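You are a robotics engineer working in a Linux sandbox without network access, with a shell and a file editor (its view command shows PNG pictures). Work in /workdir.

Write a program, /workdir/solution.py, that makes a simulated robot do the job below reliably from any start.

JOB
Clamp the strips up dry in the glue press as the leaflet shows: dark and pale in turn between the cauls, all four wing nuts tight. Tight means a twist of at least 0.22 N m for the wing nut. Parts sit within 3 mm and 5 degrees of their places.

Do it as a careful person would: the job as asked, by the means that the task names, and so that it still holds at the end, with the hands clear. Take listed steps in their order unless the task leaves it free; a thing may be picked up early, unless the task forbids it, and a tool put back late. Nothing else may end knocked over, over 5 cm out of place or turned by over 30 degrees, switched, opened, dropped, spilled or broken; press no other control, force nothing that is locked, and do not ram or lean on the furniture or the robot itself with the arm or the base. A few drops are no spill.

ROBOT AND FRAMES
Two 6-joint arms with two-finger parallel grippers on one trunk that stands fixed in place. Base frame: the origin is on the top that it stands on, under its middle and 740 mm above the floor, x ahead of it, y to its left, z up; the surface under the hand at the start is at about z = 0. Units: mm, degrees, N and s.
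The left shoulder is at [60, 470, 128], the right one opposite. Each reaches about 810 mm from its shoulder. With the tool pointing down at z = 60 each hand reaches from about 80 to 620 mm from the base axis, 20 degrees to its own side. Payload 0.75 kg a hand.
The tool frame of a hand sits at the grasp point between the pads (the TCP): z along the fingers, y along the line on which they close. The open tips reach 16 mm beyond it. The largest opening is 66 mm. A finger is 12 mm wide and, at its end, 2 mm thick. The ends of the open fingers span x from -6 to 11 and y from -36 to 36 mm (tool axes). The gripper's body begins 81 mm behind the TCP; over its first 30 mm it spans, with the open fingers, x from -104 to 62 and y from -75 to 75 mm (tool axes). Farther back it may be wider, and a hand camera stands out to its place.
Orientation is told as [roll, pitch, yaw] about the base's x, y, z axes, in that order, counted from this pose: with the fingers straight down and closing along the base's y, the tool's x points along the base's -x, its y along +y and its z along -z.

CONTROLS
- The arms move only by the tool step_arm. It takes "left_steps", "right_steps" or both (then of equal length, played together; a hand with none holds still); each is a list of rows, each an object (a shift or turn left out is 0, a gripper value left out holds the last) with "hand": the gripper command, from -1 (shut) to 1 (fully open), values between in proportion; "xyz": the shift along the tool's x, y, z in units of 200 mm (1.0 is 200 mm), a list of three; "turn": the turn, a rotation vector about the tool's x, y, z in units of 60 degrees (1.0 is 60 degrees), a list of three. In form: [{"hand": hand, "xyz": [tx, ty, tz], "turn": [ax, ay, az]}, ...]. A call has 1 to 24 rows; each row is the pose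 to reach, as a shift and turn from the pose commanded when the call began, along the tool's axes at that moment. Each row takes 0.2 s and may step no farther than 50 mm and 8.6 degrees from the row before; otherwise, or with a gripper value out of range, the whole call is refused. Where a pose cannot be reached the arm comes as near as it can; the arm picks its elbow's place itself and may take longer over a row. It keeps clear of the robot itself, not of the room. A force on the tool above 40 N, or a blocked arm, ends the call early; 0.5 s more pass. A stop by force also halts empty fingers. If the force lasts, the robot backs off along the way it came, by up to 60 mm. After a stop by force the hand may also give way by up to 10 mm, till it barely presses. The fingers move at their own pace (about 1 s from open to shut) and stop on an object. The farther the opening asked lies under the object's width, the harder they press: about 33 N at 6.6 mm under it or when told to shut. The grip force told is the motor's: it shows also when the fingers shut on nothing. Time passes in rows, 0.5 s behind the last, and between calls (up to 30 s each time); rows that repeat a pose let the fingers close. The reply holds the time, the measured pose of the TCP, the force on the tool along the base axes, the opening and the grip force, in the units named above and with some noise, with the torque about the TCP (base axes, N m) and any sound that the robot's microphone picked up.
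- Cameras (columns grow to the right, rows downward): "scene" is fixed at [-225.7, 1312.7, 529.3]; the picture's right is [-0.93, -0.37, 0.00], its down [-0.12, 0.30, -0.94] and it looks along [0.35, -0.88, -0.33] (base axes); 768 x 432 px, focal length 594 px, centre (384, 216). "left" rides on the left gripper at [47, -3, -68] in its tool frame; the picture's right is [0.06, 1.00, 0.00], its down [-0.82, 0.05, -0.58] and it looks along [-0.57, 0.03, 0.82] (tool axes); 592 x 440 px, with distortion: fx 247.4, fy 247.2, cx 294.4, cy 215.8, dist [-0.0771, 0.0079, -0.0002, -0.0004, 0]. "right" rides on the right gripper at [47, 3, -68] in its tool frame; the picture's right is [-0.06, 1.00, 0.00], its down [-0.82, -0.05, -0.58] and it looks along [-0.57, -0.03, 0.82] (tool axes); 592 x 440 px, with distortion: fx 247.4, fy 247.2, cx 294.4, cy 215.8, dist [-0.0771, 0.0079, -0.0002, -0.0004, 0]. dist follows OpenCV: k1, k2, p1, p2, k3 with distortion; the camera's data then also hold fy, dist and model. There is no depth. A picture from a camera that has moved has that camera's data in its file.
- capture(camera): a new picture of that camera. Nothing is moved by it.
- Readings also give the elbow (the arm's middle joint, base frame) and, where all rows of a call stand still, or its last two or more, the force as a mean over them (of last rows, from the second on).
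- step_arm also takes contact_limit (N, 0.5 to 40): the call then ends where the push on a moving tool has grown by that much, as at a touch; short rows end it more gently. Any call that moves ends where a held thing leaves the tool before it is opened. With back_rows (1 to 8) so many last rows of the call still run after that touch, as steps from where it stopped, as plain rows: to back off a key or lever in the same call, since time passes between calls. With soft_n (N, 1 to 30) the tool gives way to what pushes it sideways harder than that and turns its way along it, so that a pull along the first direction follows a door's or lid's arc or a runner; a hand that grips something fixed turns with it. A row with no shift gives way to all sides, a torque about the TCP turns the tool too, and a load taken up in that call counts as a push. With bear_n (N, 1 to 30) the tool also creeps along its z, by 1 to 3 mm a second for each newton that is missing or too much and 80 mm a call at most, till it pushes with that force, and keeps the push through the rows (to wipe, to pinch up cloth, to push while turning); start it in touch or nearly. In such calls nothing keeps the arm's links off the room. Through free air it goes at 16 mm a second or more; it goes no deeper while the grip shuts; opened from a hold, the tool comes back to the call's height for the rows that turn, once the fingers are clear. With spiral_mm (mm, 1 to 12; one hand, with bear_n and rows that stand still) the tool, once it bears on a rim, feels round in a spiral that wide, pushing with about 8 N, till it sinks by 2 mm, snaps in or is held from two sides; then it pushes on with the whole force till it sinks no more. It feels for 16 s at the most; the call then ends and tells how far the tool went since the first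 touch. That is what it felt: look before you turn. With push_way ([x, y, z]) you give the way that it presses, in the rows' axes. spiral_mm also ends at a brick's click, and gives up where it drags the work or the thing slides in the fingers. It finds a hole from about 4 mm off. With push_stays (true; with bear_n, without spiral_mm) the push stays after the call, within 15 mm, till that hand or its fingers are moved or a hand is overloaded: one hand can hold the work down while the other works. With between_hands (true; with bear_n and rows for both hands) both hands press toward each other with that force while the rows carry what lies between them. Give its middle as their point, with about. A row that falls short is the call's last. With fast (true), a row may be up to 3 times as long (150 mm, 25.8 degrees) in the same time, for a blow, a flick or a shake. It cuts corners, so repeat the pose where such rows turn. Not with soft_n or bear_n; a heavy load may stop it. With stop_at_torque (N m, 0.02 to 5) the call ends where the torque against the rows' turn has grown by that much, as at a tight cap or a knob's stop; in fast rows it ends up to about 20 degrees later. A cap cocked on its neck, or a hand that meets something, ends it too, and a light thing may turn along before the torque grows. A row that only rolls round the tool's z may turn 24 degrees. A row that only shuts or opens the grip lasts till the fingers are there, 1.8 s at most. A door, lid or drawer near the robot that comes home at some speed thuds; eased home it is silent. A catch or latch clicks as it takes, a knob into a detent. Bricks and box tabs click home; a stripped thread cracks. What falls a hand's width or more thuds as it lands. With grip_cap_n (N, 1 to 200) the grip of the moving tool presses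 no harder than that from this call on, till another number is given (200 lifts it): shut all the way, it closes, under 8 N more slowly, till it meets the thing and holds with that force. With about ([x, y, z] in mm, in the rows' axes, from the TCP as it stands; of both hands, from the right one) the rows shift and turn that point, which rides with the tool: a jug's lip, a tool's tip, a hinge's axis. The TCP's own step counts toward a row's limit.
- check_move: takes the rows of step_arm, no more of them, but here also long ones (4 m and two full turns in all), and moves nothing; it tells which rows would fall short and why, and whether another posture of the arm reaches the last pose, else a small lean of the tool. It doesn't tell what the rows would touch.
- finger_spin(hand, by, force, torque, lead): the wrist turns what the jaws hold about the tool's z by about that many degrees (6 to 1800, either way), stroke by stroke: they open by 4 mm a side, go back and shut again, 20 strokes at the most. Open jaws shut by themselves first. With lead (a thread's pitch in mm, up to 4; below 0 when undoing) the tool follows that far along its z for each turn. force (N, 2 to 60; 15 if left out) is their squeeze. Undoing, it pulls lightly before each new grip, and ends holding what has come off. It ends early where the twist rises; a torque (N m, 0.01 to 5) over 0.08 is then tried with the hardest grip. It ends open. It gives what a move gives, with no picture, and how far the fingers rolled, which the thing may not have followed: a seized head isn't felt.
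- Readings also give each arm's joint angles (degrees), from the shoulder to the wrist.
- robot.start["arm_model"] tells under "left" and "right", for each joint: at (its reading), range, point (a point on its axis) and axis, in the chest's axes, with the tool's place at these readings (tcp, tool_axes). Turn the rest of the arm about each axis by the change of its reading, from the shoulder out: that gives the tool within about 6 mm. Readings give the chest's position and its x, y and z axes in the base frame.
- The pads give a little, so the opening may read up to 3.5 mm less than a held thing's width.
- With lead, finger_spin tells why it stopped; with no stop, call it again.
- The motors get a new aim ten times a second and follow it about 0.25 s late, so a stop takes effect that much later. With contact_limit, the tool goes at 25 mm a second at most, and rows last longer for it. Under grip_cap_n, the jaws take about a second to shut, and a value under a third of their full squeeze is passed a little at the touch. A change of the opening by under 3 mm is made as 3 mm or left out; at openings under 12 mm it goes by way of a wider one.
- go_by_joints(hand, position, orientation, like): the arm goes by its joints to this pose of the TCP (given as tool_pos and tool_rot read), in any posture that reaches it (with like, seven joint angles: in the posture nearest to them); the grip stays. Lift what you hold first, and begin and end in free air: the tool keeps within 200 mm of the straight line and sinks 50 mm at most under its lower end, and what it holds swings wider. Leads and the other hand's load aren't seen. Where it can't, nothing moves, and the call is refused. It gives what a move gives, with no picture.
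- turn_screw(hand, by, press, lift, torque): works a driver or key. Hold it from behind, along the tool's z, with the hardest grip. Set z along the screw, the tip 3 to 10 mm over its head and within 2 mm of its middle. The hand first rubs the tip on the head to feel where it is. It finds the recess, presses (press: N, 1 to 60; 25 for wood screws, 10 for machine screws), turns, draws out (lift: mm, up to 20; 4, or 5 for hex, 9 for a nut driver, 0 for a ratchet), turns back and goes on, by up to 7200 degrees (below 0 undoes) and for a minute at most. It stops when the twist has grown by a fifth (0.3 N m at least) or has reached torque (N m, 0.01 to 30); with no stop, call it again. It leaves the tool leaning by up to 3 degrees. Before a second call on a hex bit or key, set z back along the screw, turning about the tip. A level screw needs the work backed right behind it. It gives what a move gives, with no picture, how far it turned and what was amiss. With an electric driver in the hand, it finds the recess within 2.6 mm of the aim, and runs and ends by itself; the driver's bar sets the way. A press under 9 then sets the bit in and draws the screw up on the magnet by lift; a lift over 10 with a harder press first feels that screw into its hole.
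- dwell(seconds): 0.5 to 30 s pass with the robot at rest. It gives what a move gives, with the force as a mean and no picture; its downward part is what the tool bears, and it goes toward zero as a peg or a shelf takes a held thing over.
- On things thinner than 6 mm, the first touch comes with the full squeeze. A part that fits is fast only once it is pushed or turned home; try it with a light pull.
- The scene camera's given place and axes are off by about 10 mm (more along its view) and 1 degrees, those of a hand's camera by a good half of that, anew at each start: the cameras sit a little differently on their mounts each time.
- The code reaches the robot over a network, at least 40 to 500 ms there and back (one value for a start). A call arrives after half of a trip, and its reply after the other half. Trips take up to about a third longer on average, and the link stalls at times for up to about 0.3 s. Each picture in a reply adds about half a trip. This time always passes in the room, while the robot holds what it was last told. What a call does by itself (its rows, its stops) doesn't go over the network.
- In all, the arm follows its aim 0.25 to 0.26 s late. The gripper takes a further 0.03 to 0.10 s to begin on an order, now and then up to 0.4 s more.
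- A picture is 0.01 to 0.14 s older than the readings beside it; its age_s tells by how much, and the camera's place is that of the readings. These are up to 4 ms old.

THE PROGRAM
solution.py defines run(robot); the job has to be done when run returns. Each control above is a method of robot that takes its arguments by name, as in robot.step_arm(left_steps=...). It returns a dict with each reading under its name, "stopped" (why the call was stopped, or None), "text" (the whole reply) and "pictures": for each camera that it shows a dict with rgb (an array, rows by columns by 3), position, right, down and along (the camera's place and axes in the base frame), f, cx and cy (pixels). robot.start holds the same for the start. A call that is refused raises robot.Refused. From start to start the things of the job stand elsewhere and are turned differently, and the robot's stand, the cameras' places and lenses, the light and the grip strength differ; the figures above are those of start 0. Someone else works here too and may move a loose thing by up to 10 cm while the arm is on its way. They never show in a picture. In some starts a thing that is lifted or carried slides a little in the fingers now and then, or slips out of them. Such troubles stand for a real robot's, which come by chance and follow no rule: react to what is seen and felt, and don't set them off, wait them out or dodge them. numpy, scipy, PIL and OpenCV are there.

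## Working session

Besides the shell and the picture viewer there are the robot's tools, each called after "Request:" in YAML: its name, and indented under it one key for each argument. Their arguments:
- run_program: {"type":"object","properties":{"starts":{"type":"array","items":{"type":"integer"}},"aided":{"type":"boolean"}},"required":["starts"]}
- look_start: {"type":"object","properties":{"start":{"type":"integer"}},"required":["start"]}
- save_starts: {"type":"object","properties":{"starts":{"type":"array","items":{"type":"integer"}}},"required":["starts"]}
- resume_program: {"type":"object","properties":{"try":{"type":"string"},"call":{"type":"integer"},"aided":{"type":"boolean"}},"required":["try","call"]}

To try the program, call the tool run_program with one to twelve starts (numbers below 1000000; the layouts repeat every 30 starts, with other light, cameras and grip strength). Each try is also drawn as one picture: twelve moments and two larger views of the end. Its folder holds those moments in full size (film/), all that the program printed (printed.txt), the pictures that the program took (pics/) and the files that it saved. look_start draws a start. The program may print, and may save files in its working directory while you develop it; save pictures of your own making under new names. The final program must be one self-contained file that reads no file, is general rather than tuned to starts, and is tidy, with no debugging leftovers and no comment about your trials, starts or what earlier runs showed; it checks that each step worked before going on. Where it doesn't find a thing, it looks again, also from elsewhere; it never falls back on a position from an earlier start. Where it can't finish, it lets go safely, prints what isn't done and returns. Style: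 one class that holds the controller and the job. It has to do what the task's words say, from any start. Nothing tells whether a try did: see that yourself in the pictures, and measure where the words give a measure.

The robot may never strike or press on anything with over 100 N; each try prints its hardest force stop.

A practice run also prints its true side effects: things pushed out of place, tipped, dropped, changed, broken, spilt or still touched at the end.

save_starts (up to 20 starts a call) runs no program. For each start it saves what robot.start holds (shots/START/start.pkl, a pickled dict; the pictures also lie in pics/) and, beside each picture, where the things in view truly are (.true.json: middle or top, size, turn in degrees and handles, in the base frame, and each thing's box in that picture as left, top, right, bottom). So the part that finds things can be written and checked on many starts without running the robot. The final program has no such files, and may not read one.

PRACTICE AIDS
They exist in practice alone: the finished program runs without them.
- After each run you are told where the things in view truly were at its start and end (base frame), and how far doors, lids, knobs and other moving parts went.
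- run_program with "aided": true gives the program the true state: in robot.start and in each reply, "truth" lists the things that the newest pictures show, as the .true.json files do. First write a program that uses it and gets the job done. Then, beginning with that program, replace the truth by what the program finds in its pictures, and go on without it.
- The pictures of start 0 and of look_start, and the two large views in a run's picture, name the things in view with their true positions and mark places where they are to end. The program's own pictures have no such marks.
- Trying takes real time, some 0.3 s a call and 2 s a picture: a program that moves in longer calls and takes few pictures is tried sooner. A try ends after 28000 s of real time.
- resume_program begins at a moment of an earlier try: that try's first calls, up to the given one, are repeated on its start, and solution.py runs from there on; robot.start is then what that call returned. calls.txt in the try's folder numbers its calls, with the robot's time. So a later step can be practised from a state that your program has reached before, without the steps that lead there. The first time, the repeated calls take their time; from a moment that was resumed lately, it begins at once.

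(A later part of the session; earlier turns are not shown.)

View /workdir/v/m.png

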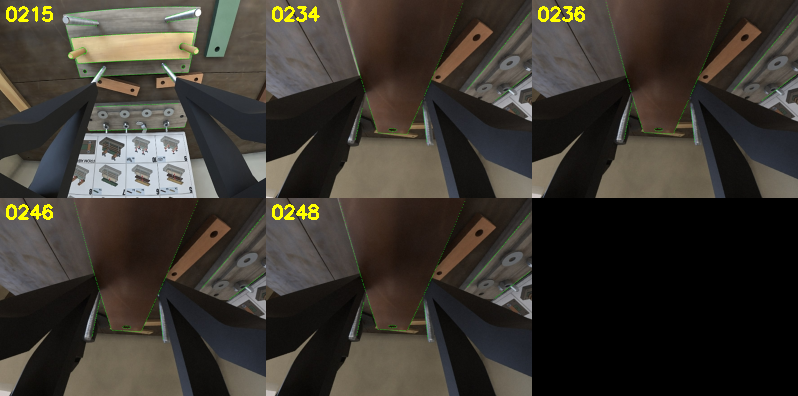

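```bash
cd /workdir; wc -l src/*; cat src/p1_geometry.py src/p2_shapes.py src/p3_state.py
```

```text
  192 src/p1_geometry.py
  228 src/p2_shapes.py
  234 src/p3_state.py
  187 src/p4_vision.py
  133 src/p5_motion.py
  143 src/p6_plan.py
  235 src/p7_find.py
  230 src/p8_handle.py
  292 src/p9_job.py
 1874 total
"""Clamp dark and pale strips up dry in the glue press.

The arms read their own place poorly, so the hand cameras do the measuring: the
edges of known shapes are fitted to each picture, and one Kalman filter holds the
errors of both arms and the poses of all parts.  Lengths are in mm, angles in
degrees, poses are 4 x 4 matrices, and a twist is a shift followed by a turn.
"""
import contextlib
import itertools
import math
from types import SimpleNamespace

import cv2
import numpy as np
from scipy.ndimage import gaussian_filter1d
from scipy.spatial import ConvexHull
from scipy.spatial.transform import Rotation

RAD = math.pi / 180
UP = np.array([0.0, 0.0, 1.0])


class Trouble(Exception):
    """A step did not work; the message says which."""


class NoWay(Trouble):
    """A move could not be planned; nothing has moved."""


class Record(SimpleNamespace):
    """Plain data that is compared by identity."""

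    __eq__, __ne__, __hash__ = object.__eq__, object.__ne__, object.__hash__


# ---------------------------------------------------------------- geometry

def frame(position=(0, 0, 0), turn=(0, 0, 0)):
    pose = np.eye(4)
    pose[:3, :3] = cv2.Rodrigues(np.asarray(turn, float) * RAD)[0]
    pose[:3, 3] = position
    return pose


def turned(x=0, y=0, z=0):
    return frame(turn=(x, y, z))


def shifted(pose, shift):
    pose = pose.copy()
    pose[:3, 3] += shift
    return pose


def twisted(pose, twist, pivot):
    """The pose turned about a point and shifted, all in its parent's frame."""
    return frame(pivot + twist[:3], twist[3:]) @ shifted(pose, -pivot)


def inverse(pose):
    result = np.eye(4)
    result[:3, :3] = pose[:3, :3].T
    result[:3, 3] = -pose[:3, 3] @ pose[:3, :3]
    return result


def apply(pose, points):
    return np.asarray(points, float) @ pose[:3, :3].T + pose[:3, 3]


def turn_between(start, end):
    return Rotation.from_matrix(end[:3, :3] @ start[:3, :3].T).as_rotvec(degrees=True)


def blend(start, end, share):
    twist = np.r_[end[:3, 3] - start[:3, 3], turn_between(start, end)]
    return twisted(start, share * twist, start[:3, 3])


def size(vector):
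    return float(np.linalg.norm(vector))


def unit(vector):
    return np.asarray(vector, float) / size(vector)


def heading(vector):
    return math.atan2(vector[1], vector[0]) / RAD


def lean(pose):
    """How far the z axis of a pose is from the vertical."""
    return math.acos(min(1.0, abs(pose[2, 2]))) / RAD


def lever(axes, origin, centre):
    """Matrix that restates a twist about origin, along axes, as one about centre."""
    matrix = np.zeros((6, 6))
    matrix[:3, :3] = matrix[3:, 3:] = axes
    matrix[:3, 3:] = np.cross(axes.T, centre - origin).T * RAD
    return matrix


def project(view, points):
    """Pixels of base-frame points; those out of the lens's field go far outside."""
    local = apply(inverse(view.camera), points)
    depth = np.maximum(local[..., 2], 1.0)
    x, y = np.clip(local[..., 0] / depth, -3, 3), np.clip(local[..., 1] / depth, -3, 3)
    r = x * x + y * y
    k1, k2, p1, p2, k3 = view.distortion
    gain = 1 + r * (k1 + r * (k2 + r * k3))
    u = x * gain + 2 * p1 * x * y + p2 * (r + 2 * x * x)
    v = y * gain + 2 * p2 * x * y + p1 * (r + 2 * y * y)
    pixels = np.stack([u, v], -1) * view.focal + view.centre
    pixels[local[..., 2] < 10] = -1e3
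    return pixels


def in_picture(view, pixels, border=5):
    return ((pixels > border) & (pixels < np.array(view.rgb.shape[1::-1]) - 1 - border)).all(-1)


def sample(image, pixels):
    pixels = pixels.astype(np.float32)
    return cv2.remap(image, pixels[..., 0], pixels[..., 1], cv2.INTER_LINEAR,
                     borderMode=cv2.BORDER_REPLICATE)


# -------------------------------------------------------------------- arms

UPPER_ARM, FOREARM, HAND_LENGTH = (60.0, 0.0, 300.0), 300.0, 200.0
REACH = 603.0
JOINT_LOW = np.array([-120, -100, 12, -120, 12, -170])
JOINT_HIGH = np.array([120, 67, 170, 120, 122, 170])
TOOL_DOWN = turned(y=180)
FLANGE = frame((HAND_LENGTH, 0, 0), (0, 90, 0))
PINCH = np.array([4.0, 0.0, 12.0])
FINGERTIP = 15.5
OPEN = 66.0


def joint_frames(side, q):
    """Frames of the six joints and of the tool, seen from the shoulder."""
    links = [turned(z=-side * q[0]), turned(y=q[1]), frame(UPPER_ARM, (0, q[2] - 90, 0)),
             frame((FOREARM, 0, 0), (-side * q[3], 0, 0)), turned(y=q[4]),
             turned(x=-side * q[5]), FLANGE]
    return list(itertools.accumulate(links, np.matmul))


def joint_twists(side, frames, centre):
    """Twist about centre that one degree of each joint gives, one to a column."""
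    axes = np.array([sign * pose[:3, axis] for pose, axis, sign in
                     zip(frames, (2, 1, 1, 0, 1, 0), (-side, 1, 1, -side, 1, -side))])
    origins = np.array([pose[:3, 3] for pose in frames[:6]])
    return np.hstack([np.cross(axes, centre - origins) * RAD, axes]).T


def joint_angles(side, tool):
    """Elbow-up joint angles for a tool pose seen from the shoulder, and the stretch."""
    x, y, z = tool[:3, 3] - HAND_LENGTH * tool[:3, 2]
    upper, crank = size(UPPER_ARM), math.atan2(UPPER_ARM[0], UPPER_ARM[2])
    stretch = math.sqrt(x * x + y * y + z * z)
    bend = math.acos(max(-1, min(1, (stretch ** 2 - upper ** 2 - FOREARM ** 2) / (2 * upper * FOREARM))))
    swing = math.atan2(y, x)
    shoulder = (math.atan2(math.hypot(x, y), z) - crank
                - math.atan2(FOREARM * math.sin(bend), upper + FOREARM * math.cos(bend)))
    forearm = turned(z=swing / RAD) @ turned(y=(shoulder + bend + crank) / RAD - 90)
    wrist = forearm[:3, :3].T @ tool[:3, :3] @ FLANGE[:3, :3].T
    q = [-side * swing, shoulder, bend + crank, -side * math.atan2(wrist[1, 0], -wrist[2, 0]),
         math.acos(max(-1, min(1, wrist[0, 0]))), -side * math.atan2(wrist[0, 1], wrist[0, 2])]
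    return np.array(q) / RAD, stretch


def joint_lag(side, q):
    """How far each joint sags under the arm's weight, and how far friction holds it back."""
    frames = joint_frames(side, q)
    masses = ((frames[2][:3, 3], 0.8), (frames[3][:3, 3], 0.5), (apply(frames[6], (-15, 0, -110)), 0.9))
    torque = np.zeros(6)
    for (point, mass), carried_by in zip(masses, (2, 3, 6)):
        torque[:carried_by] -= joint_twists(side, frames, point)[2, :carried_by] / RAD * mass * 9.81e-3
    sag = torque * (0, 0.11, 0.2, 0.5, 0.6, 0)
    friction = np.abs(torque) * (0, 0.07, 0.1, 0, 0.1, 0) + (0.2, 0.06, 0.08, 0.13, 0.08, 0.3)
    return sag, friction


def hand_pose(position, facing=0, tilt=0):
    """Tool pose with the camera looking toward facing and the fingers tilted that way."""
    return frame(position, (0, 0, facing)) @ turned(y=-tilt) @ TOOL_DOWN


# ------------------------------------------------------------------ shapes
# An edge is a row of samples: point, tangent, the way to its darker side, weight.

def line(start, end, darker=(0, 0, 0), weight=1.0):
    start, end = np.array(start, float), np.array(end, float)
    length, tangent = size(end - start), unit(end - start)
    trim = min(1.5, length / 4)
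    along = np.linspace(trim, length - trim, int(length) + 1)[:, None]
    return np.hstack([start + along * tangent, np.tile(np.r_[tangent, darker, weight], (len(along), 1))])


def ring(centre, radius, darker=0, weight=1.0):
    """A level circle; darker is 1 for its outside, -1 for its inside, 0 if unknown."""
    angles = np.linspace(0, 2 * math.pi, int(radius * 8), endpoint=False)
    out = np.c_[np.cos(angles), np.sin(angles), 0 * angles]
    return np.c_[centre + radius * out, np.cross(UP, out), darker * out, np.full(len(out), weight)]


def outline(length, width, z):
    a, b = length / 2, width / 2
    return ([line((-a, s * b, z), (a, s * b, z), (0, s, 0)) for s in (1, -1)]
            + [line((s * a, -b, z), (s * a, b, z), (s, 0, 0), max(1, a / b / 2)) for s in (1, -1)])


def box(xs, ys, zs):
    return np.array(list(itertools.product(xs, ys, zs)), float)


def post(x, y, radius, zs):
    return np.array([(x + radius * math.cos(a), y + radius * math.sin(a), z)
                     for a in np.arange(12) * math.pi / 6 for z in zs])


def make_shape(solids, edges=(), rounds=(), spacing=5.0):
    """Convex solids given by their corners, sharp edges, and upright cones (x, y, r0, z0, r1, z1)."""
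    hulls, cloud = [ConvexHull(corners) for corners in solids], []
    for hull in hulls:
        for a, b, c in hull.points[hull.simplices]:
            steps = np.linspace(0, 1, int(max(size(b - a), size(c - a), size(c - b)) / spacing) + 2)
            s, t = (grid.reshape(-1, 1) for grid in np.meshgrid(steps, steps))
            cloud.append((a + s * (b - a) + t * (c - a))[(s + t)[:, 0] < 1.001])
    cloud, corners = np.vstack(cloud), np.vstack(solids)
    cloud = cloud[np.unique(np.round(cloud / (0.7 * spacing)), axis=0, return_index=True)[1]]
    centre = (corners.min(0) + corners.max(0)) / 2
    return Record(planes=[np.unique(np.round(hull.equations, 4), axis=0) for hull in hulls],
                  bounds=[(hull.min_bound, hull.max_bound) for hull in hulls],
                  corners=corners, cloud=np.vstack([cloud, corners]), centre=centre,
                  radius=np.linalg.norm(corners - centre, axis=1).max(),
                  edges=np.vstack([np.zeros((0, 10)), *edges]), rounds=rounds)


def resting(shape, attitude, yaws):
    """Poses in which a shape rests on the table with its middle over the origin."""
    pose = shifted(attitude, -apply(attitude, shape.centre))
    return [turned(z=yaw) @ shifted(pose, -apply(pose, shape.corners)[:, 2].min() * UP) for yaw in yaws]


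def plank_shape(length, width, thickness, hole_at, hole):
< truncated lines 298-392 >
...   edges.append(line(*ends, unit(darker) * (1, s, 1)))
    return Record(planes=[], edges=np.vstack(edges), rounds=(), centre=np.zeros(3), radius=60.0)


def hand_parts(width):
    """The hand's solids as (pose in the tool frame, shape)."""
    finger = frame((0, width / 2, 0))
    return [(finger, FINGER), (np.diag([1, -1, 1, 1]) @ finger, FINGER), (np.eye(4), PALM)]


def limbs(rounds, eye):
    """The outlines that upright cones show to an eye."""
    edges = []
    for x, y, low_radius, low, high_radius, high in rounds:
        radius, way = low_radius + (high_radius - low_radius) * (eye[2] - low) / (high - low), eye[:2] - (x, y)
        if abs(radius) < 0.8 * size(way):
            for s in (1, -1):
                out = turned(z=heading(way) + s * math.acos(radius / size(way)) / RAD)[:3, 0]
                edges.append(line((x, y, low) + low_radius * out, (x, y, high) + high_radius * out))
        elif low_radius != high_radius:
            radius, z = max((low_radius, low), (high_radius, high))
            edges.append(ring((x, y, z), radius))
    return edges


def crossing(planes, eye, points, grow):
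    """Where sight lines (0 at the eye, 1 at the point) enter and leave a solid; inf if they miss."""
    slope = (points - eye) @ planes[:, :3].T
    at = (grow - planes[:, :3] @ eye - planes[:, 3]) / np.where(np.abs(slope) < 1e-9, 1e-9, slope)
    enter, leave = np.where(slope < 0, at, -1e9).max(1), np.where(slope >= 0, at, 1e9).min(1)
    hit = (enter < leave) & (leave > 0)
    return np.where(hit, enter, np.inf), np.where(hit, leave, np.inf)


def visible(eye, points, bodies):
    """Which points are neither hidden by a body nor seen close past its outline."""
    seen = np.ones(len(points), bool)
    lengths = np.linalg.norm(points - eye, axis=1)
    for pose, shape in bodies:
        offset = apply(pose, shape.centre) - eye
        along = np.clip((points - eye) @ offset / lengths, 0, lengths)
        near = np.flatnonzero(seen & (offset @ offset - along * (2 * (points - eye) @ offset / lengths - along)
                                      < (shape.radius + 2) ** 2))
        local_eye, local = apply(inverse(pose), eye), apply(inverse(pose), points[near])
        for planes in shape.planes if len(near) else ():
            seen[near] &= (((1 - crossing(planes, local_eye, local, -0.3)[0]) * lengths[near] < 0.5)
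                           & (crossing(planes, local_eye, local, 1.5)[1] > 1))
    return seen


def seen_from_above(shape, pose):
    """Points on the edges that a shape shows from above, and the edge directions expected at them."""
    eye = apply(inverse(pose), 1000 * UP)
    edges = np.vstack([shape.edges, *limbs(shape.rounds, eye)])
    edges = edges[visible(eye, edges[:, :3], [(np.eye(4), shape)])]
    edges = edges[::max(1, len(edges) // 120)]
    (tx, ty), darker = ((edges[:, k:k + 3] @ pose[:2, :3].T).T for k in (3, 6))
    either = ~edges[:, 6:9].any(1)
    wanted = np.c_[-darker.T, either * (ty * ty - tx * tx), either * -2 * tx * ty]
    return apply(pose, edges[:, :3]), wanted * edges[:, 9:] / edges[:, 9].sum()


def gap_to(cloud, parts, most=30.0):
    """The least distance from a cloud of points to solids given as (pose, shape)."""
    gap = most
    for pose, shape in parts:
        offsets = cloud - apply(pose, shape.centre)
        local = apply(inverse(pose), cloud[np.einsum("ij,ij->i", offsets, offsets) < (shape.radius + most) ** 2])
        for planes, (low, high) in zip(shape.planes, shape.bounds):
            margin = max(gap, 0)
            near = local[((local > low - margin) & (local < high + margin)).all(1)]
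            if len(near):
                gap = min(gap, (near @ planes[:, :3].T + planes[:, 3]).max(1).min())
    return gap


# --------------------------------------------------------------------- job
# Spreads are standard deviations of a twist.

SLACK = np.array([0.4, 0.4, 0.4, 0.08, 0.08, 0.08])
GRAIN = np.array([0.06, 0.06, 0.06, 0.03, 0.03, 0.03])
LOOSE = (2, 2, 3, 7, 7, 4)
SLIPS = ((1.5, 0.3, 1.5, 1, 3, 1), (6, 0.5, 6, 2, 15, 2))
FAINT, SEEN, FAIR, SURE = 0.32, 0.45, 0.5, 0.62
HOVER, ASLANT = 45.0, 35.0
TIGHT, TWIST_PER_DEGREE = 0.36, 0.08
WHOLE_TABLE = (340, 0), (300, 680)
SMALL_PARTS = {PIN: "guide pin", WASHER: "washer", NUT: "wing nut"}
PLANKS = {"green caul": (CAUL, 2), "dark strip": (STRIP, 3), "pale strip": (STRIP, 3), "cross batten": (BATTEN, 2)}
LAYERS = ["green caul"] + ["dark strip", "pale strip"] * 3 + ["green caul"]


def flat(shift, turn):
    """Spread of a thing that lies on a known level."""
    return np.array([shift, shift, 0.1, 0.03, 0.03, turn])


def part_name(shape, colour):
    """What a thing of this shape and colour is; None if it is no part of the job."""
    red, green, blue = colour
    if shape in (WASHER, NUT):
        return SMALL_PARTS[shape] if red - blue < 0.3 * red else None
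    if shape in (PIN, BATTEN):
        return SMALL_PARTS.get(shape, "cross batten") if red > blue + 15 else None
    if green > red:
        return "green caul"
    return "dark strip" if red - green > 1.1 * (green - blue) else "pale strip"


def stand_in(shape, placed=False):
    """A thing that is still being looked for."""
    return Record(shape=shape, slot=True, holder=None, placed=placed)


def make_grip(point, facing, tilt, width, opening, cost=0.0, play=0.0, about=np.eye(4), depth=0.0):
    """A tool pose in a thing's frame that pinches point, so much deeper; play is how far it may be raised."""
    tool = about @ hand_pose((0, 0, 0), facing, tilt)
    return Record(tool=shifted(tool, point - apply(tool, PINCH - depth * UP)), width=width, opening=opening,
                  play=play, cost=cost)


def make_goal(pose, rise, spare=0.0, cost=0.0, final=True):
    """A place for a thing: it comes in from rise above it, and may be let go up to spare above it."""
    return Record(pose=pose, rise=rise, spare=spare, cost=cost, final=final)


def plank_grips(shape):
    return [make_grip((along, 0, low - shape.thickness / 2), facing, tilt, shape.width, shape.width + spare,
                      (tilt / 25) ** 2 + abs(along) / 15 + (11 - spare) / 4 + (low - 4) / 3, 6)
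            for facing in (0, 180) for tilt in range(-30, 41, 5) for spare in (11, 6)
            for along in (0, -18, 18, -40, 40) for low in (4, 12)[:1 + (shape is BATTEN)]]


def touch_grips(shape):
    """The fingertips on a plank's upper face, to slide it: spread along it, or shut."""
    top = shape.thickness / 2 + FINGERTIP - PINCH[2]
    return ([make_grip((0, 0, top), facing, tilt, 0, 40, (tilt / 25) ** 2)
             for facing in (90, 270) for tilt in range(-30, 41, 10)]
            + [make_grip((along, 0, top + 1), facing, tilt, 0, 4, 3 + (tilt / 25) ** 2 + abs(along) / 10)
               for facing in range(0, 360, 30) for tilt in (-30, 0, 20, 40) for along in (0, -25, 25)])


def pin_grips():
    """Near either end of a pin; with the fingers tilted back the camera would look along it."""
    return [make_grip((0, 0, end * 31), facing, tilt, 10, 26, (tilt / 30) ** 2 + 3 * (tilt < 0), 3.5,
                      turned(x=90 - 90 * end))
            for end in (1, -1) for facing in range(0, 360, 15) for tilt in (*range(-10, 41, 10), 55)]


def washer_grips():
    return [make_grip((0, 0, 0), facing, tilt, 28, 38, (tilt / 25) ** 2, 4.5)
            for facing in range(0, 360, 15) for tilt in range(0, 36, 5)]


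def nut_grips():
    """Across the wing tips of a nut that stands."""
    return [make_grip((0, 0, 14.5), facing, tilt, WING_SPAN, WING_SPAN + 11, ((tilt - 10) / 25) ** 2, depth=5)
            for facing in (90, 270) for tilt in range(-30, 51, 5)]


def lying_grips(about):
    """Across the wing tips of a nut that lies, or over the ends of its hub; about is level, with x along the hub."""
    rolled, _, tipped = about[:3, 2] / RAD
    return ([make_grip((0, 0, 15.5), facing, tilt, WING_SPAN, WING_SPAN + 11, (tilt / 45) ** 4 + (rolled / 4) ** 2,
                       8, about, 4) for facing in (0, 180) for tilt in range(-35, 56, 5)]
            + [make_grip(5.5 * UP + 7 * about[:3, 2], facing, tilt, 11, 19 + abs(tipped) / 3,
                         (tilt / 30) ** 2 + (tipped / 6) ** 2, 0, about)
               for facing in (90, 270) for tilt in range(-40, 51, 10)])


class GluePress:
    """Controls both arms and does the job."""

    def __init__(self, robot):
        self.robot = robot
        self.random = np.random.default_rng(0)
        self.cov = np.zeros((0, 0))
        self.blocks, self.things = [], []
        self.press = self.rack = None
        self.arms = [self.new_arm("left", 1), self.new_arm("right", -1)]

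    # ------------------------------------------------------------ estimate

    def new_block(self, pose, spread, **more):
        """Six more unknowns for the filter: a pose in its parent's frame."""
        block = Record(slot=slice(len(self.cov), len(self.cov) + 6), **more)
        self.cov = np.pad(self.cov, (0, 6))
        self.blocks.append(block)
        self.assume(block, pose, spread)
        return block

    def assume(self, block, pose, spread, pivot=(0, 0, 0)):
        """Start a block afresh; its twists turn about the pivot, given in its own frame."""
        block.pose, block.pivot = pose, np.array(pivot, float)
        self.cov[block.slot] = self.cov[:, block.slot] = 0
        self.doubt(block, spread)

    def doubt(self, block, spread):
        self.cov[block.slot, block.slot] += np.diag(np.square(spread))

    def new_thing(self, name, shape, pose, spread):
        thing = self.new_block(pose, spread, name=name, shape=shape, holder=None, placed=False, lost=False,
                               plan=None)
        self.things.append(thing)
        return thing

    def new_arm(self, name, side):
        start = self.robot.start
        read = self.read_tool(start, name)
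        arm = Record(name=name, side=side, shoulder=frame((60, side * 470, 128)), offset=np.zeros(6),
                     width=start[name + "_width"], asked=OPEN, at_work=True, wall=588.0,
                     way=np.ones(6), trim=np.zeros((2, 6)), adrift=False, tried=[],
                     told_mount=inverse(read) @ self.read_camera(start["pictures"][name]))
        arm.q = self.read_joints(arm, read)
        arm.joints = self.new_block(None, np.zeros(6))
        arm.base, arm.mount = self.new_block(arm.shoulder, GRAIN), self.new_block(arm.told_mount, GRAIN)
        arm.slack = self.new_block(np.eye(4), SLACK)
        self.doubt_arm(arm)
        # The hand starts out commanded level, and sags below that.
        arm.command = self.read_joints(arm, hand_pose(read[:3, 3] + 7.8 * UP, start[name + "_tool_rot"][2]))
        return arm

    def doubt_arm(self, arm):
        self.assume(arm.joints, None, (1.5, 1.5, 1.5, 3, 3, 3))
        self.assume(arm.base, arm.base.pose, (5, 5, 4, 0.4, 0.4, 0))
        self.assume(arm.mount, arm.mount.pose, (5, 5, 7, 0.5, 0.5, 0.5))

    @staticmethod
    def read_tool(reply, name):
        roll, pitch, yaw = reply[name + "_tool_rot"]
        return frame(reply[name + "_tool_pos"], (0, 0, yaw)) @ turned(y=pitch) @ turned(x=roll) @ TOOL_DOWN

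    @staticmethod
    def read_camera(picture):
        axes = np.array([picture["right"], picture["down"], picture["along"]], float).T
        return frame(picture["position"], Rotation.from_matrix(axes).as_rotvec(degrees=True))

    @staticmethod
    def read_joints(arm, read):
        return joint_angles(arm.side, inverse(arm.shoulder) @ read)[0]

    def note_joints(self, arm, q):
        """Take new joint readings; what the arm model leaves unexplained fades with the way gone."""
        keep = math.exp(-np.abs(q - arm.q).max() / 15)
        arm.q, arm.slack.pose = q, blend(np.eye(4), arm.slack.pose, keep)
        self.cov[arm.slack.slot] *= keep
        self.cov[:, arm.slack.slot] *= keep
        self.doubt(arm.slack, SLACK * math.sqrt(1 - keep ** 2))

    def tool(self, arm, q=None):
        """Where the tool truly is at these joint readings."""
        q = arm.q if q is None else q
        return arm.base.pose @ joint_frames(arm.side, q + arm.offset)[-1] @ arm.slack.pose

    def where(self, thing):
        return self.tool(thing.holder) @ thing.pose if thing.holder else thing.pose

    def held(self, arm):
        return next((thing for thing in self.things if thing.holder is arm), None)

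    def influence(self, block, arm, centre):
        """How the filter's unknowns twist a block (riding on an arm, or not) about centre."""
        matrix, parent = np.zeros((6, len(self.cov))), np.eye(4)
        if arm:
            frames = [arm.base.pose @ pose for pose in joint_frames(arm.side, arm.q + arm.offset)]
            parent = frames[-1] @ arm.slack.pose
            matrix[:, arm.joints.slot] = joint_twists(arm.side, frames, centre)
            matrix[:, arm.base.slot] = lever(np.eye(3), arm.base.pose[:3, 3], centre)
            matrix[:, arm.slack.slot] = lever(frames[-1][:3, :3], parent[:3, 3], centre)
        if block.slot:
            matrix[:, block.slot] = lever(parent[:3, :3], apply(parent @ block.pose, block.pivot), centre)
        return matrix

    def trial(self, view, thing):
        """Fit a thing to the arm's present view, within what the filter allows."""
        arm, pose = view.arm, self.where(thing)
        view.camera = self.tool(arm) @ arm.mount.pose
        pivot = apply(pose, thing.pivot)
        effect = self.influence(thing, thing.holder, pivot) - self.influence(arm.mount, arm, pivot)
        before = effect @ self.cov @ effect.T + np.diag(GRAIN ** 2)
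        return Record(**vars(self.fit([view], thing, pose, pivot, before)), effect=effect, before=before)

    def learn(self, view, fit):
        gain = np.linalg.solve(fit.before, fit.effect @ self.cov).T
        change = gain @ fit.twist
        self.cov -= gain @ (fit.before - fit.cov) @ gain.T
        self.cov = (self.cov + self.cov.T) / 2
        for block in self.blocks:
            if block.pose is not None:
                block.pose = twisted(block.pose, change[block.slot], apply(block.pose, block.pivot))
        for arm in self.arms:
            arm.offset = arm.offset + change[arm.joints.slot]
        view.camera = self.tool(view.arm) @ view.arm.mount.pose

    def measure(self, view, thing, least=SEEN, shifts=()):
        """Learn from a thing in a view if it matches; it may have moved by one of the shifts (spreads)."""
        cov, options = self.cov, []
        for rank, spread in enumerate([np.zeros(6), *shifts]):
            self.cov = cov.copy()
            self.doubt(thing, spread) if rank else None
            fit = self.trial(view, thing)
            share = min(1, (fit.count + 1) / (options[0][1].count + 1)) if rank else 1
            options.append((fit.match * share - 0.06 * rank, fit, self.cov))
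        _, fit, self.cov = max(options, key=lambda option: option[0])
        if fit.match < least:
            self.cov = cov
            return None
        self.learn(view, fit)
        return fit
```

```bash
cd /workdir; cat src/p4_vision.py
```

```text
    # -------------------------------------------------------------- vision

    def snap(self, arm):
        picture = self.robot.capture(camera=arm.name)["pictures"][arm.name]
        self.note_joints(arm, self.read_joints(arm, self.read_camera(picture) @ inverse(arm.told_mount)))
        other = self.other(arm)
        return Record(arm=arm, q=arm.q, width=arm.width, rgb=np.asarray(picture["rgb"])[..., :3].astype(np.uint8),
                      focal=np.array([picture["f"], picture.get("fy", picture["f"])]),
                      centre=np.array([picture["cx"], picture["cy"]]), distortion=picture.get("dist", [0] * 5),
                      camera=self.tool(arm) @ arm.mount.pose,
                      other_hand=[(self.tool(other) @ pose, shape) for pose, shape in hand_parts(other.width)])

    def look(self, arm):
        """Take a picture, and place the camera by the press and the rack."""
        view = self.snap(arm)
        for fixture in (self.press, self.rack):
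            self.measure(view, fixture)
        return view

    def in_the_way(self, view, but=None):
        """Everything known that can hide something in a view."""
        tool = view.camera @ inverse(view.arm.mount.pose)
        return ([(tool @ pose, shape) for pose, shape in hand_parts(view.width)[:2]] + view.other_hand
                + [(self.where(thing), thing.shape) for thing in self.things if thing is not but and not thing.lost])

    def marks(self, view, thing, pose, pivot, spacing=3.0):
        """Evenly spaced points on the edges that a thing at this pose would show in a view."""
        eye = view.camera[:3, 3]
        edges = np.vstack([thing.shape.edges, *limbs(thing.shape.rounds, apply(inverse(pose), eye))])
        pixels = project(view, apply(pose, edges[:, :3]))
        way = np.minimum(np.linalg.norm(np.diff(pixels, axis=0, prepend=0), axis=1), spacing).cumsum()
        keep = np.unique(way // spacing, return_index=True)[1]
        keep = keep[in_picture(view, pixels[keep])]
        own = [(pose, thing.shape)] if thing.slot is None else self.in_the_way(view, thing) + [(pose, thing.shape)]
        keep = keep[visible(eye, apply(pose, edges[keep, :3]), own)]
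        edges, pixels, points = edges[keep], pixels[keep], apply(pose, edges[keep, :3])
        slopes = np.stack([project(view, points + 0.01 * axis) - pixels for axis in np.eye(3)], -1) / 0.01
        tangents, darker = (np.einsum("nij,nj->ni", slopes, edges[:, k:k + 3] @ pose[:3, :3].T) for k in (3, 6))
        normals = tangents[:, ::-1] * (-1, 1) / (np.linalg.norm(tangents, axis=1, keepdims=True) + 1e-9)
        polarity = np.sign((normals * darker).sum(1))
        if thing.slot and (thing.holder or thing.placed):
            polarity = polarity * (edges[:, 9] > 2.5)
        pull = np.einsum("ni,nij->nj", normals, slopes)
        return Record(view=view, points=points, pixels=pixels, normals=normals, polarity=polarity,
                      weights=edges[:, 9], jacobian=np.c_[pull, np.cross(points - pivot, pull) * RAD])

    @staticmethod
    def probe(marks, reach):
        """The four strongest edges across each mark: their offsets in pixels, and strengths."""
        steps = np.arange(-reach - 3, reach + 3.01, 0.5)
        across = marks.pixels[:, None] + steps[:, None] * marks.normals[:, None]
        along = (marks.normals[:, ::-1] * (-1, 1))[:, None]
        light = cv2.LUT(marks.view.rgb, (np.arange(256, dtype=np.float32) / 255) ** 2.2)
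        profile = sum(sample(light, across + k * along) for k in (-1, 0, 1)) / 3
        slope = 2 * gaussian_filter1d(profile, 1.6, axis=1, order=1)
        steep = np.sqrt((slope ** 2).mean(2))
        before, middle, after = steep[:, :-2], steep[:, 1:-1], steep[:, 2:]
        peaks = ((middle > before) & (middle >= after) & (np.abs(steps[1:-1]) <= reach)
                 & (slope.mean(2)[:, 1:-1] * marks.polarity[:, None] <= 0.2 * middle))
        contrast = peaks * middle * 116 / (profile[:, 1:-1].mean(2) + 0.005) ** 0.545
        offsets = steps[1:-1] + np.clip((before - after) / 4 / np.minimum(before - 2 * middle + after, -1e-6), -0.3, 0.3)
        best = np.argsort(-contrast, 1)[:, :4]
        return np.take_along_axis(offsets, best, 1), np.clip((np.take_along_axis(contrast, best, 1) - 1.5) / 6, 0, 1)

    def edge_map(self, view, blur):
        """Blurred edge directions of a view, with and without their sense; the fingers are left out."""
        smooth = cv2.GaussianBlur(view.rgb.astype(np.float32), (0, 0), 1.0)
        gx, gy = cv2.Sobel(smooth, -1, 1, 0, scale=1 / 8), cv2.Sobel(smooth, -1, 0, 1, scale=1 / 8)
        power = (gx * gx + gy * gy).mean(2, keepdims=True) + 9
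        field = np.dstack([gx.mean(2), gy.mean(2), (gx * gx - gy * gy).mean(2), 2 * (gx * gy).mean(2)])
        field[..., :2] *= np.sqrt(power - 8.99)
        return cv2.GaussianBlur(field / power, (0, 0), blur) * math.hypot(1, blur / 1.5)

    def hunt(self, all_marks, pivot, cov, doubt):
        """Random search, within a covariance, for the twist that lays the marks on edges."""
        values, vectors = np.linalg.eigh(cov)
        root, best = vectors * np.sqrt(np.maximum(values, 0)), np.zeros(6)
        for scale, count in ((1.2, 2000), (0.4, 700), (0.12, 500)):
            draws = np.vstack([best, best + scale * self.random.standard_normal((count, 6))])
            twists = draws @ root.T
            turns = Rotation.from_rotvec(twists[:, 3:], degrees=True).as_matrix()
            score, total = 0, 0
            for marks in all_marks:
                points = (marks.points - pivot) @ turns.transpose(0, 2, 1) + (pivot + twists[:, :3])[:, None]
                pixels = project(marks.view, points)
                field = sample(self.edge_map(marks.view, max(0.7, doubt * scale / 6)), pixels)
                (nx, ny), signed = marks.normals.T, marks.polarity != 0
                wanted = np.c_[-marks.normals * marks.polarity[:, None], nx * nx - ny * ny, 2 * nx * ny]
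                wanted *= (marks.weights * np.where(signed, 0.5, 1))[:, None]
                score = score + np.einsum("dnk,nk,dn->d", field, wanted, in_picture(marks.view, pixels))
                total += marks.weights.sum()
            best = draws[np.argmax(score / total - 0.004 * (draws ** 2).sum(1))]
        return root @ best

    def fit(self, views, thing, pose, pivot, cov):
        """The twist about pivot that lays a thing's edges on those in the views, and how well it does."""
        def marks_at(twist, spacing=3.0):
            found = (self.marks(view, thing, twisted(pose, twist, pivot), pivot + twist[:3], spacing) for view in views)
            found = [marks for marks in found if len(marks.points)]
            return found if sum(len(marks.points) for marks in found) * spacing >= 30 else []

        fit = Record(twist=np.zeros(6), cov=cov, match=0.0, count=0, pose=pose)
        all_marks = marks_at(fit.twist)
        if not all_marks:
            return fit
        jacobian = np.vstack([marks.jacobian for marks in all_marks])
        doubt = math.sqrt(np.percentile(((jacobian @ cov) * jacobian).sum(1), 80))
        if doubt > 2.5:
            fit.twist = self.hunt(marks_at(fit.twist, 3.0 + len(jacobian) / 60) or all_marks, pivot, cov, doubt)
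        for reach, widths in ((6, (2.5, 2.5, 1.5, 1.5)), (3, (1.0, 1.0, 0.7, 0.7, 0.7))):
            all_marks, start = marks_at(fit.twist), fit.twist
            if not all_marks:
                return fit
            jacobian = np.vstack([marks.jacobian for marks in all_marks])
            offsets, strengths = map(np.vstack, zip(*(self.probe(marks, reach) for marks in all_marks)))
            for width in widths:
                misses = (jacobian @ (fit.twist - start))[:, None] - offsets
                shares = strengths * np.exp(-0.5 * (misses / width) ** 2)
                found = shares.sum(1)
                matches = found / (found + 0.15) * strengths.max(1)
                weights = matches / width ** 2 / (1 + len(found) / 100)
                information = (jacobian.T * weights) @ jacobian
                push = jacobian.T @ (weights * (shares * misses).sum(1) / (found + 1e-9))
                fit.cov = cov @ np.linalg.inv(np.eye(6) + information @ cov)
                fit.twist = fit.cov @ (information @ fit.twist - push)
        weights = np.concatenate([marks.weights for marks in all_marks])
        fit.match = float(np.average(matches, weights=weights))
        if hasattr(thing.shape, "thickness") and not thing.placed and (weights > 1).sum() > 8:
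            # Only its ends and holes tell whether a plank has moved along itself.
            fit.match = min(fit.match, matches[weights > 1].mean() + 0.2)
        fit.count, fit.pose = len(matches), twisted(pose, fit.twist, pivot)
        return fit

    def edge_layer(self, views, grid):
        """Edge directions, with and without their sense, that the views show on a level grid."""
        field, cover = 0, 0.2
        for view in views:
            eye, pixels, coarse = view.camera[:3, 3], project(view, grid), grid[::3, ::3]
            seen = visible(eye, coarse.reshape(-1, 3), self.in_the_way(view))
            seen = cv2.resize(seen.reshape(coarse.shape[:2]).astype(np.uint8), grid.shape[1::-1])
            seen = cv2.erode(seen * in_picture(view, pixels), np.ones((5, 5)))
            weight = seen * ((eye[2] - grid[..., 2]) / np.linalg.norm(grid - eye, axis=2)) ** 2
            grey = cv2.GaussianBlur(sample(view.rgb.astype(np.float32).mean(2), pixels), (0, 0), 1.0)
            slope = np.array([cv2.Sobel(grey, -1, 0, 1, scale=1 / 8), cv2.Sobel(grey, -1, 1, 0, scale=1 / 8)])
            gx, gy = slope / (np.hypot(*slope) + 3)
            field, cover = field + weight * np.array([gx, gy, gx * gx - gy * gy, 2 * gx * gy]), cover + weight
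        return (field / cover).astype(np.float32)

    def scan(self, views, shape, rests, centre, span, count, least=0.12, step=2.5):
        """Likely poses of a shape in an area, best first; rests are the poses to try, over the origin."""
        models = [seen_from_above(shape, rest) for rest in rests]
        everywhere = np.vstack([points for points, _ in models])
        rim, floor = int(np.abs(everywhere[:, :2]).max() / step) + 2, everywhere[:, 2].min()
        xs, ys = (centre[k] + step * np.arange(-int(span[k] / step) - rim, int(span[k] / step) + rim + 1) for k in (0, 1))
        layers = [self.edge_layer(views, np.stack(np.broadcast_arrays(xs[:, None], ys, z), -1))
                  for z in np.arange(floor, everywhere[:, 2].max() + 1.3, 2.5)]
        score, best, poses = -1, 0, []
        for index, (points, wanted) in enumerate(models):
            i, j, k = (np.round((points - floor * UP) / (step, step, 2.5)).astype(int) + (rim, rim, 0)).T
            kernels = np.zeros((len(layers), 4, 2 * rim + 1, 2 * rim + 1), np.float32)
            np.add.at(kernels, (k, slice(None), i, j), wanted)
            total = sum(cv2.filter2D(layers[layer][channel], -1, kernels[layer, channel])
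                        for layer, channel in np.argwhere(kernels.any((2, 3))))[rim:-rim, rim:-rim]
            best, score = np.where(total > score, index, best), np.maximum(total, score)
        while len(poses) < count and score.max() > least:
            i, j = np.unravel_index(score.argmax(), score.shape)
            poses.append(shifted(rests[best[i, j]], (xs[i + rim], ys[j + rim], 0)))
            cv2.circle(score, (int(j), int(i)), int(14 / step), 0, -1)
        return poses

    def confirm(self, views, thing, pose, spread):
        """Refine a likely pose in the views that show it best."""
        shown = [len(self.marks(view, thing, pose, pose[:3, 3]).points) for view in views]
        best = [views[k] for k in np.argsort(shown)[::-1][:3]]
        fit = self.fit(best, thing, pose, pose[:3, 3], np.diag(np.square(spread)))
        fit.views = best
        return fit

    def colour(self, views, thing, pose):
        """The median colour of a thing's face."""
        points, colours = apply(pose, thing.shape.face), []
        for view in views:
            pixels = project(view, points)
            seen = in_picture(view, pixels) & visible(view.camera[:3, 3], points, self.in_the_way(view, thing))
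            colours += list(sample(view.rgb, pixels[None])[0][seen])
        return np.median(colours, 0) if len(colours) > 5 else None
```

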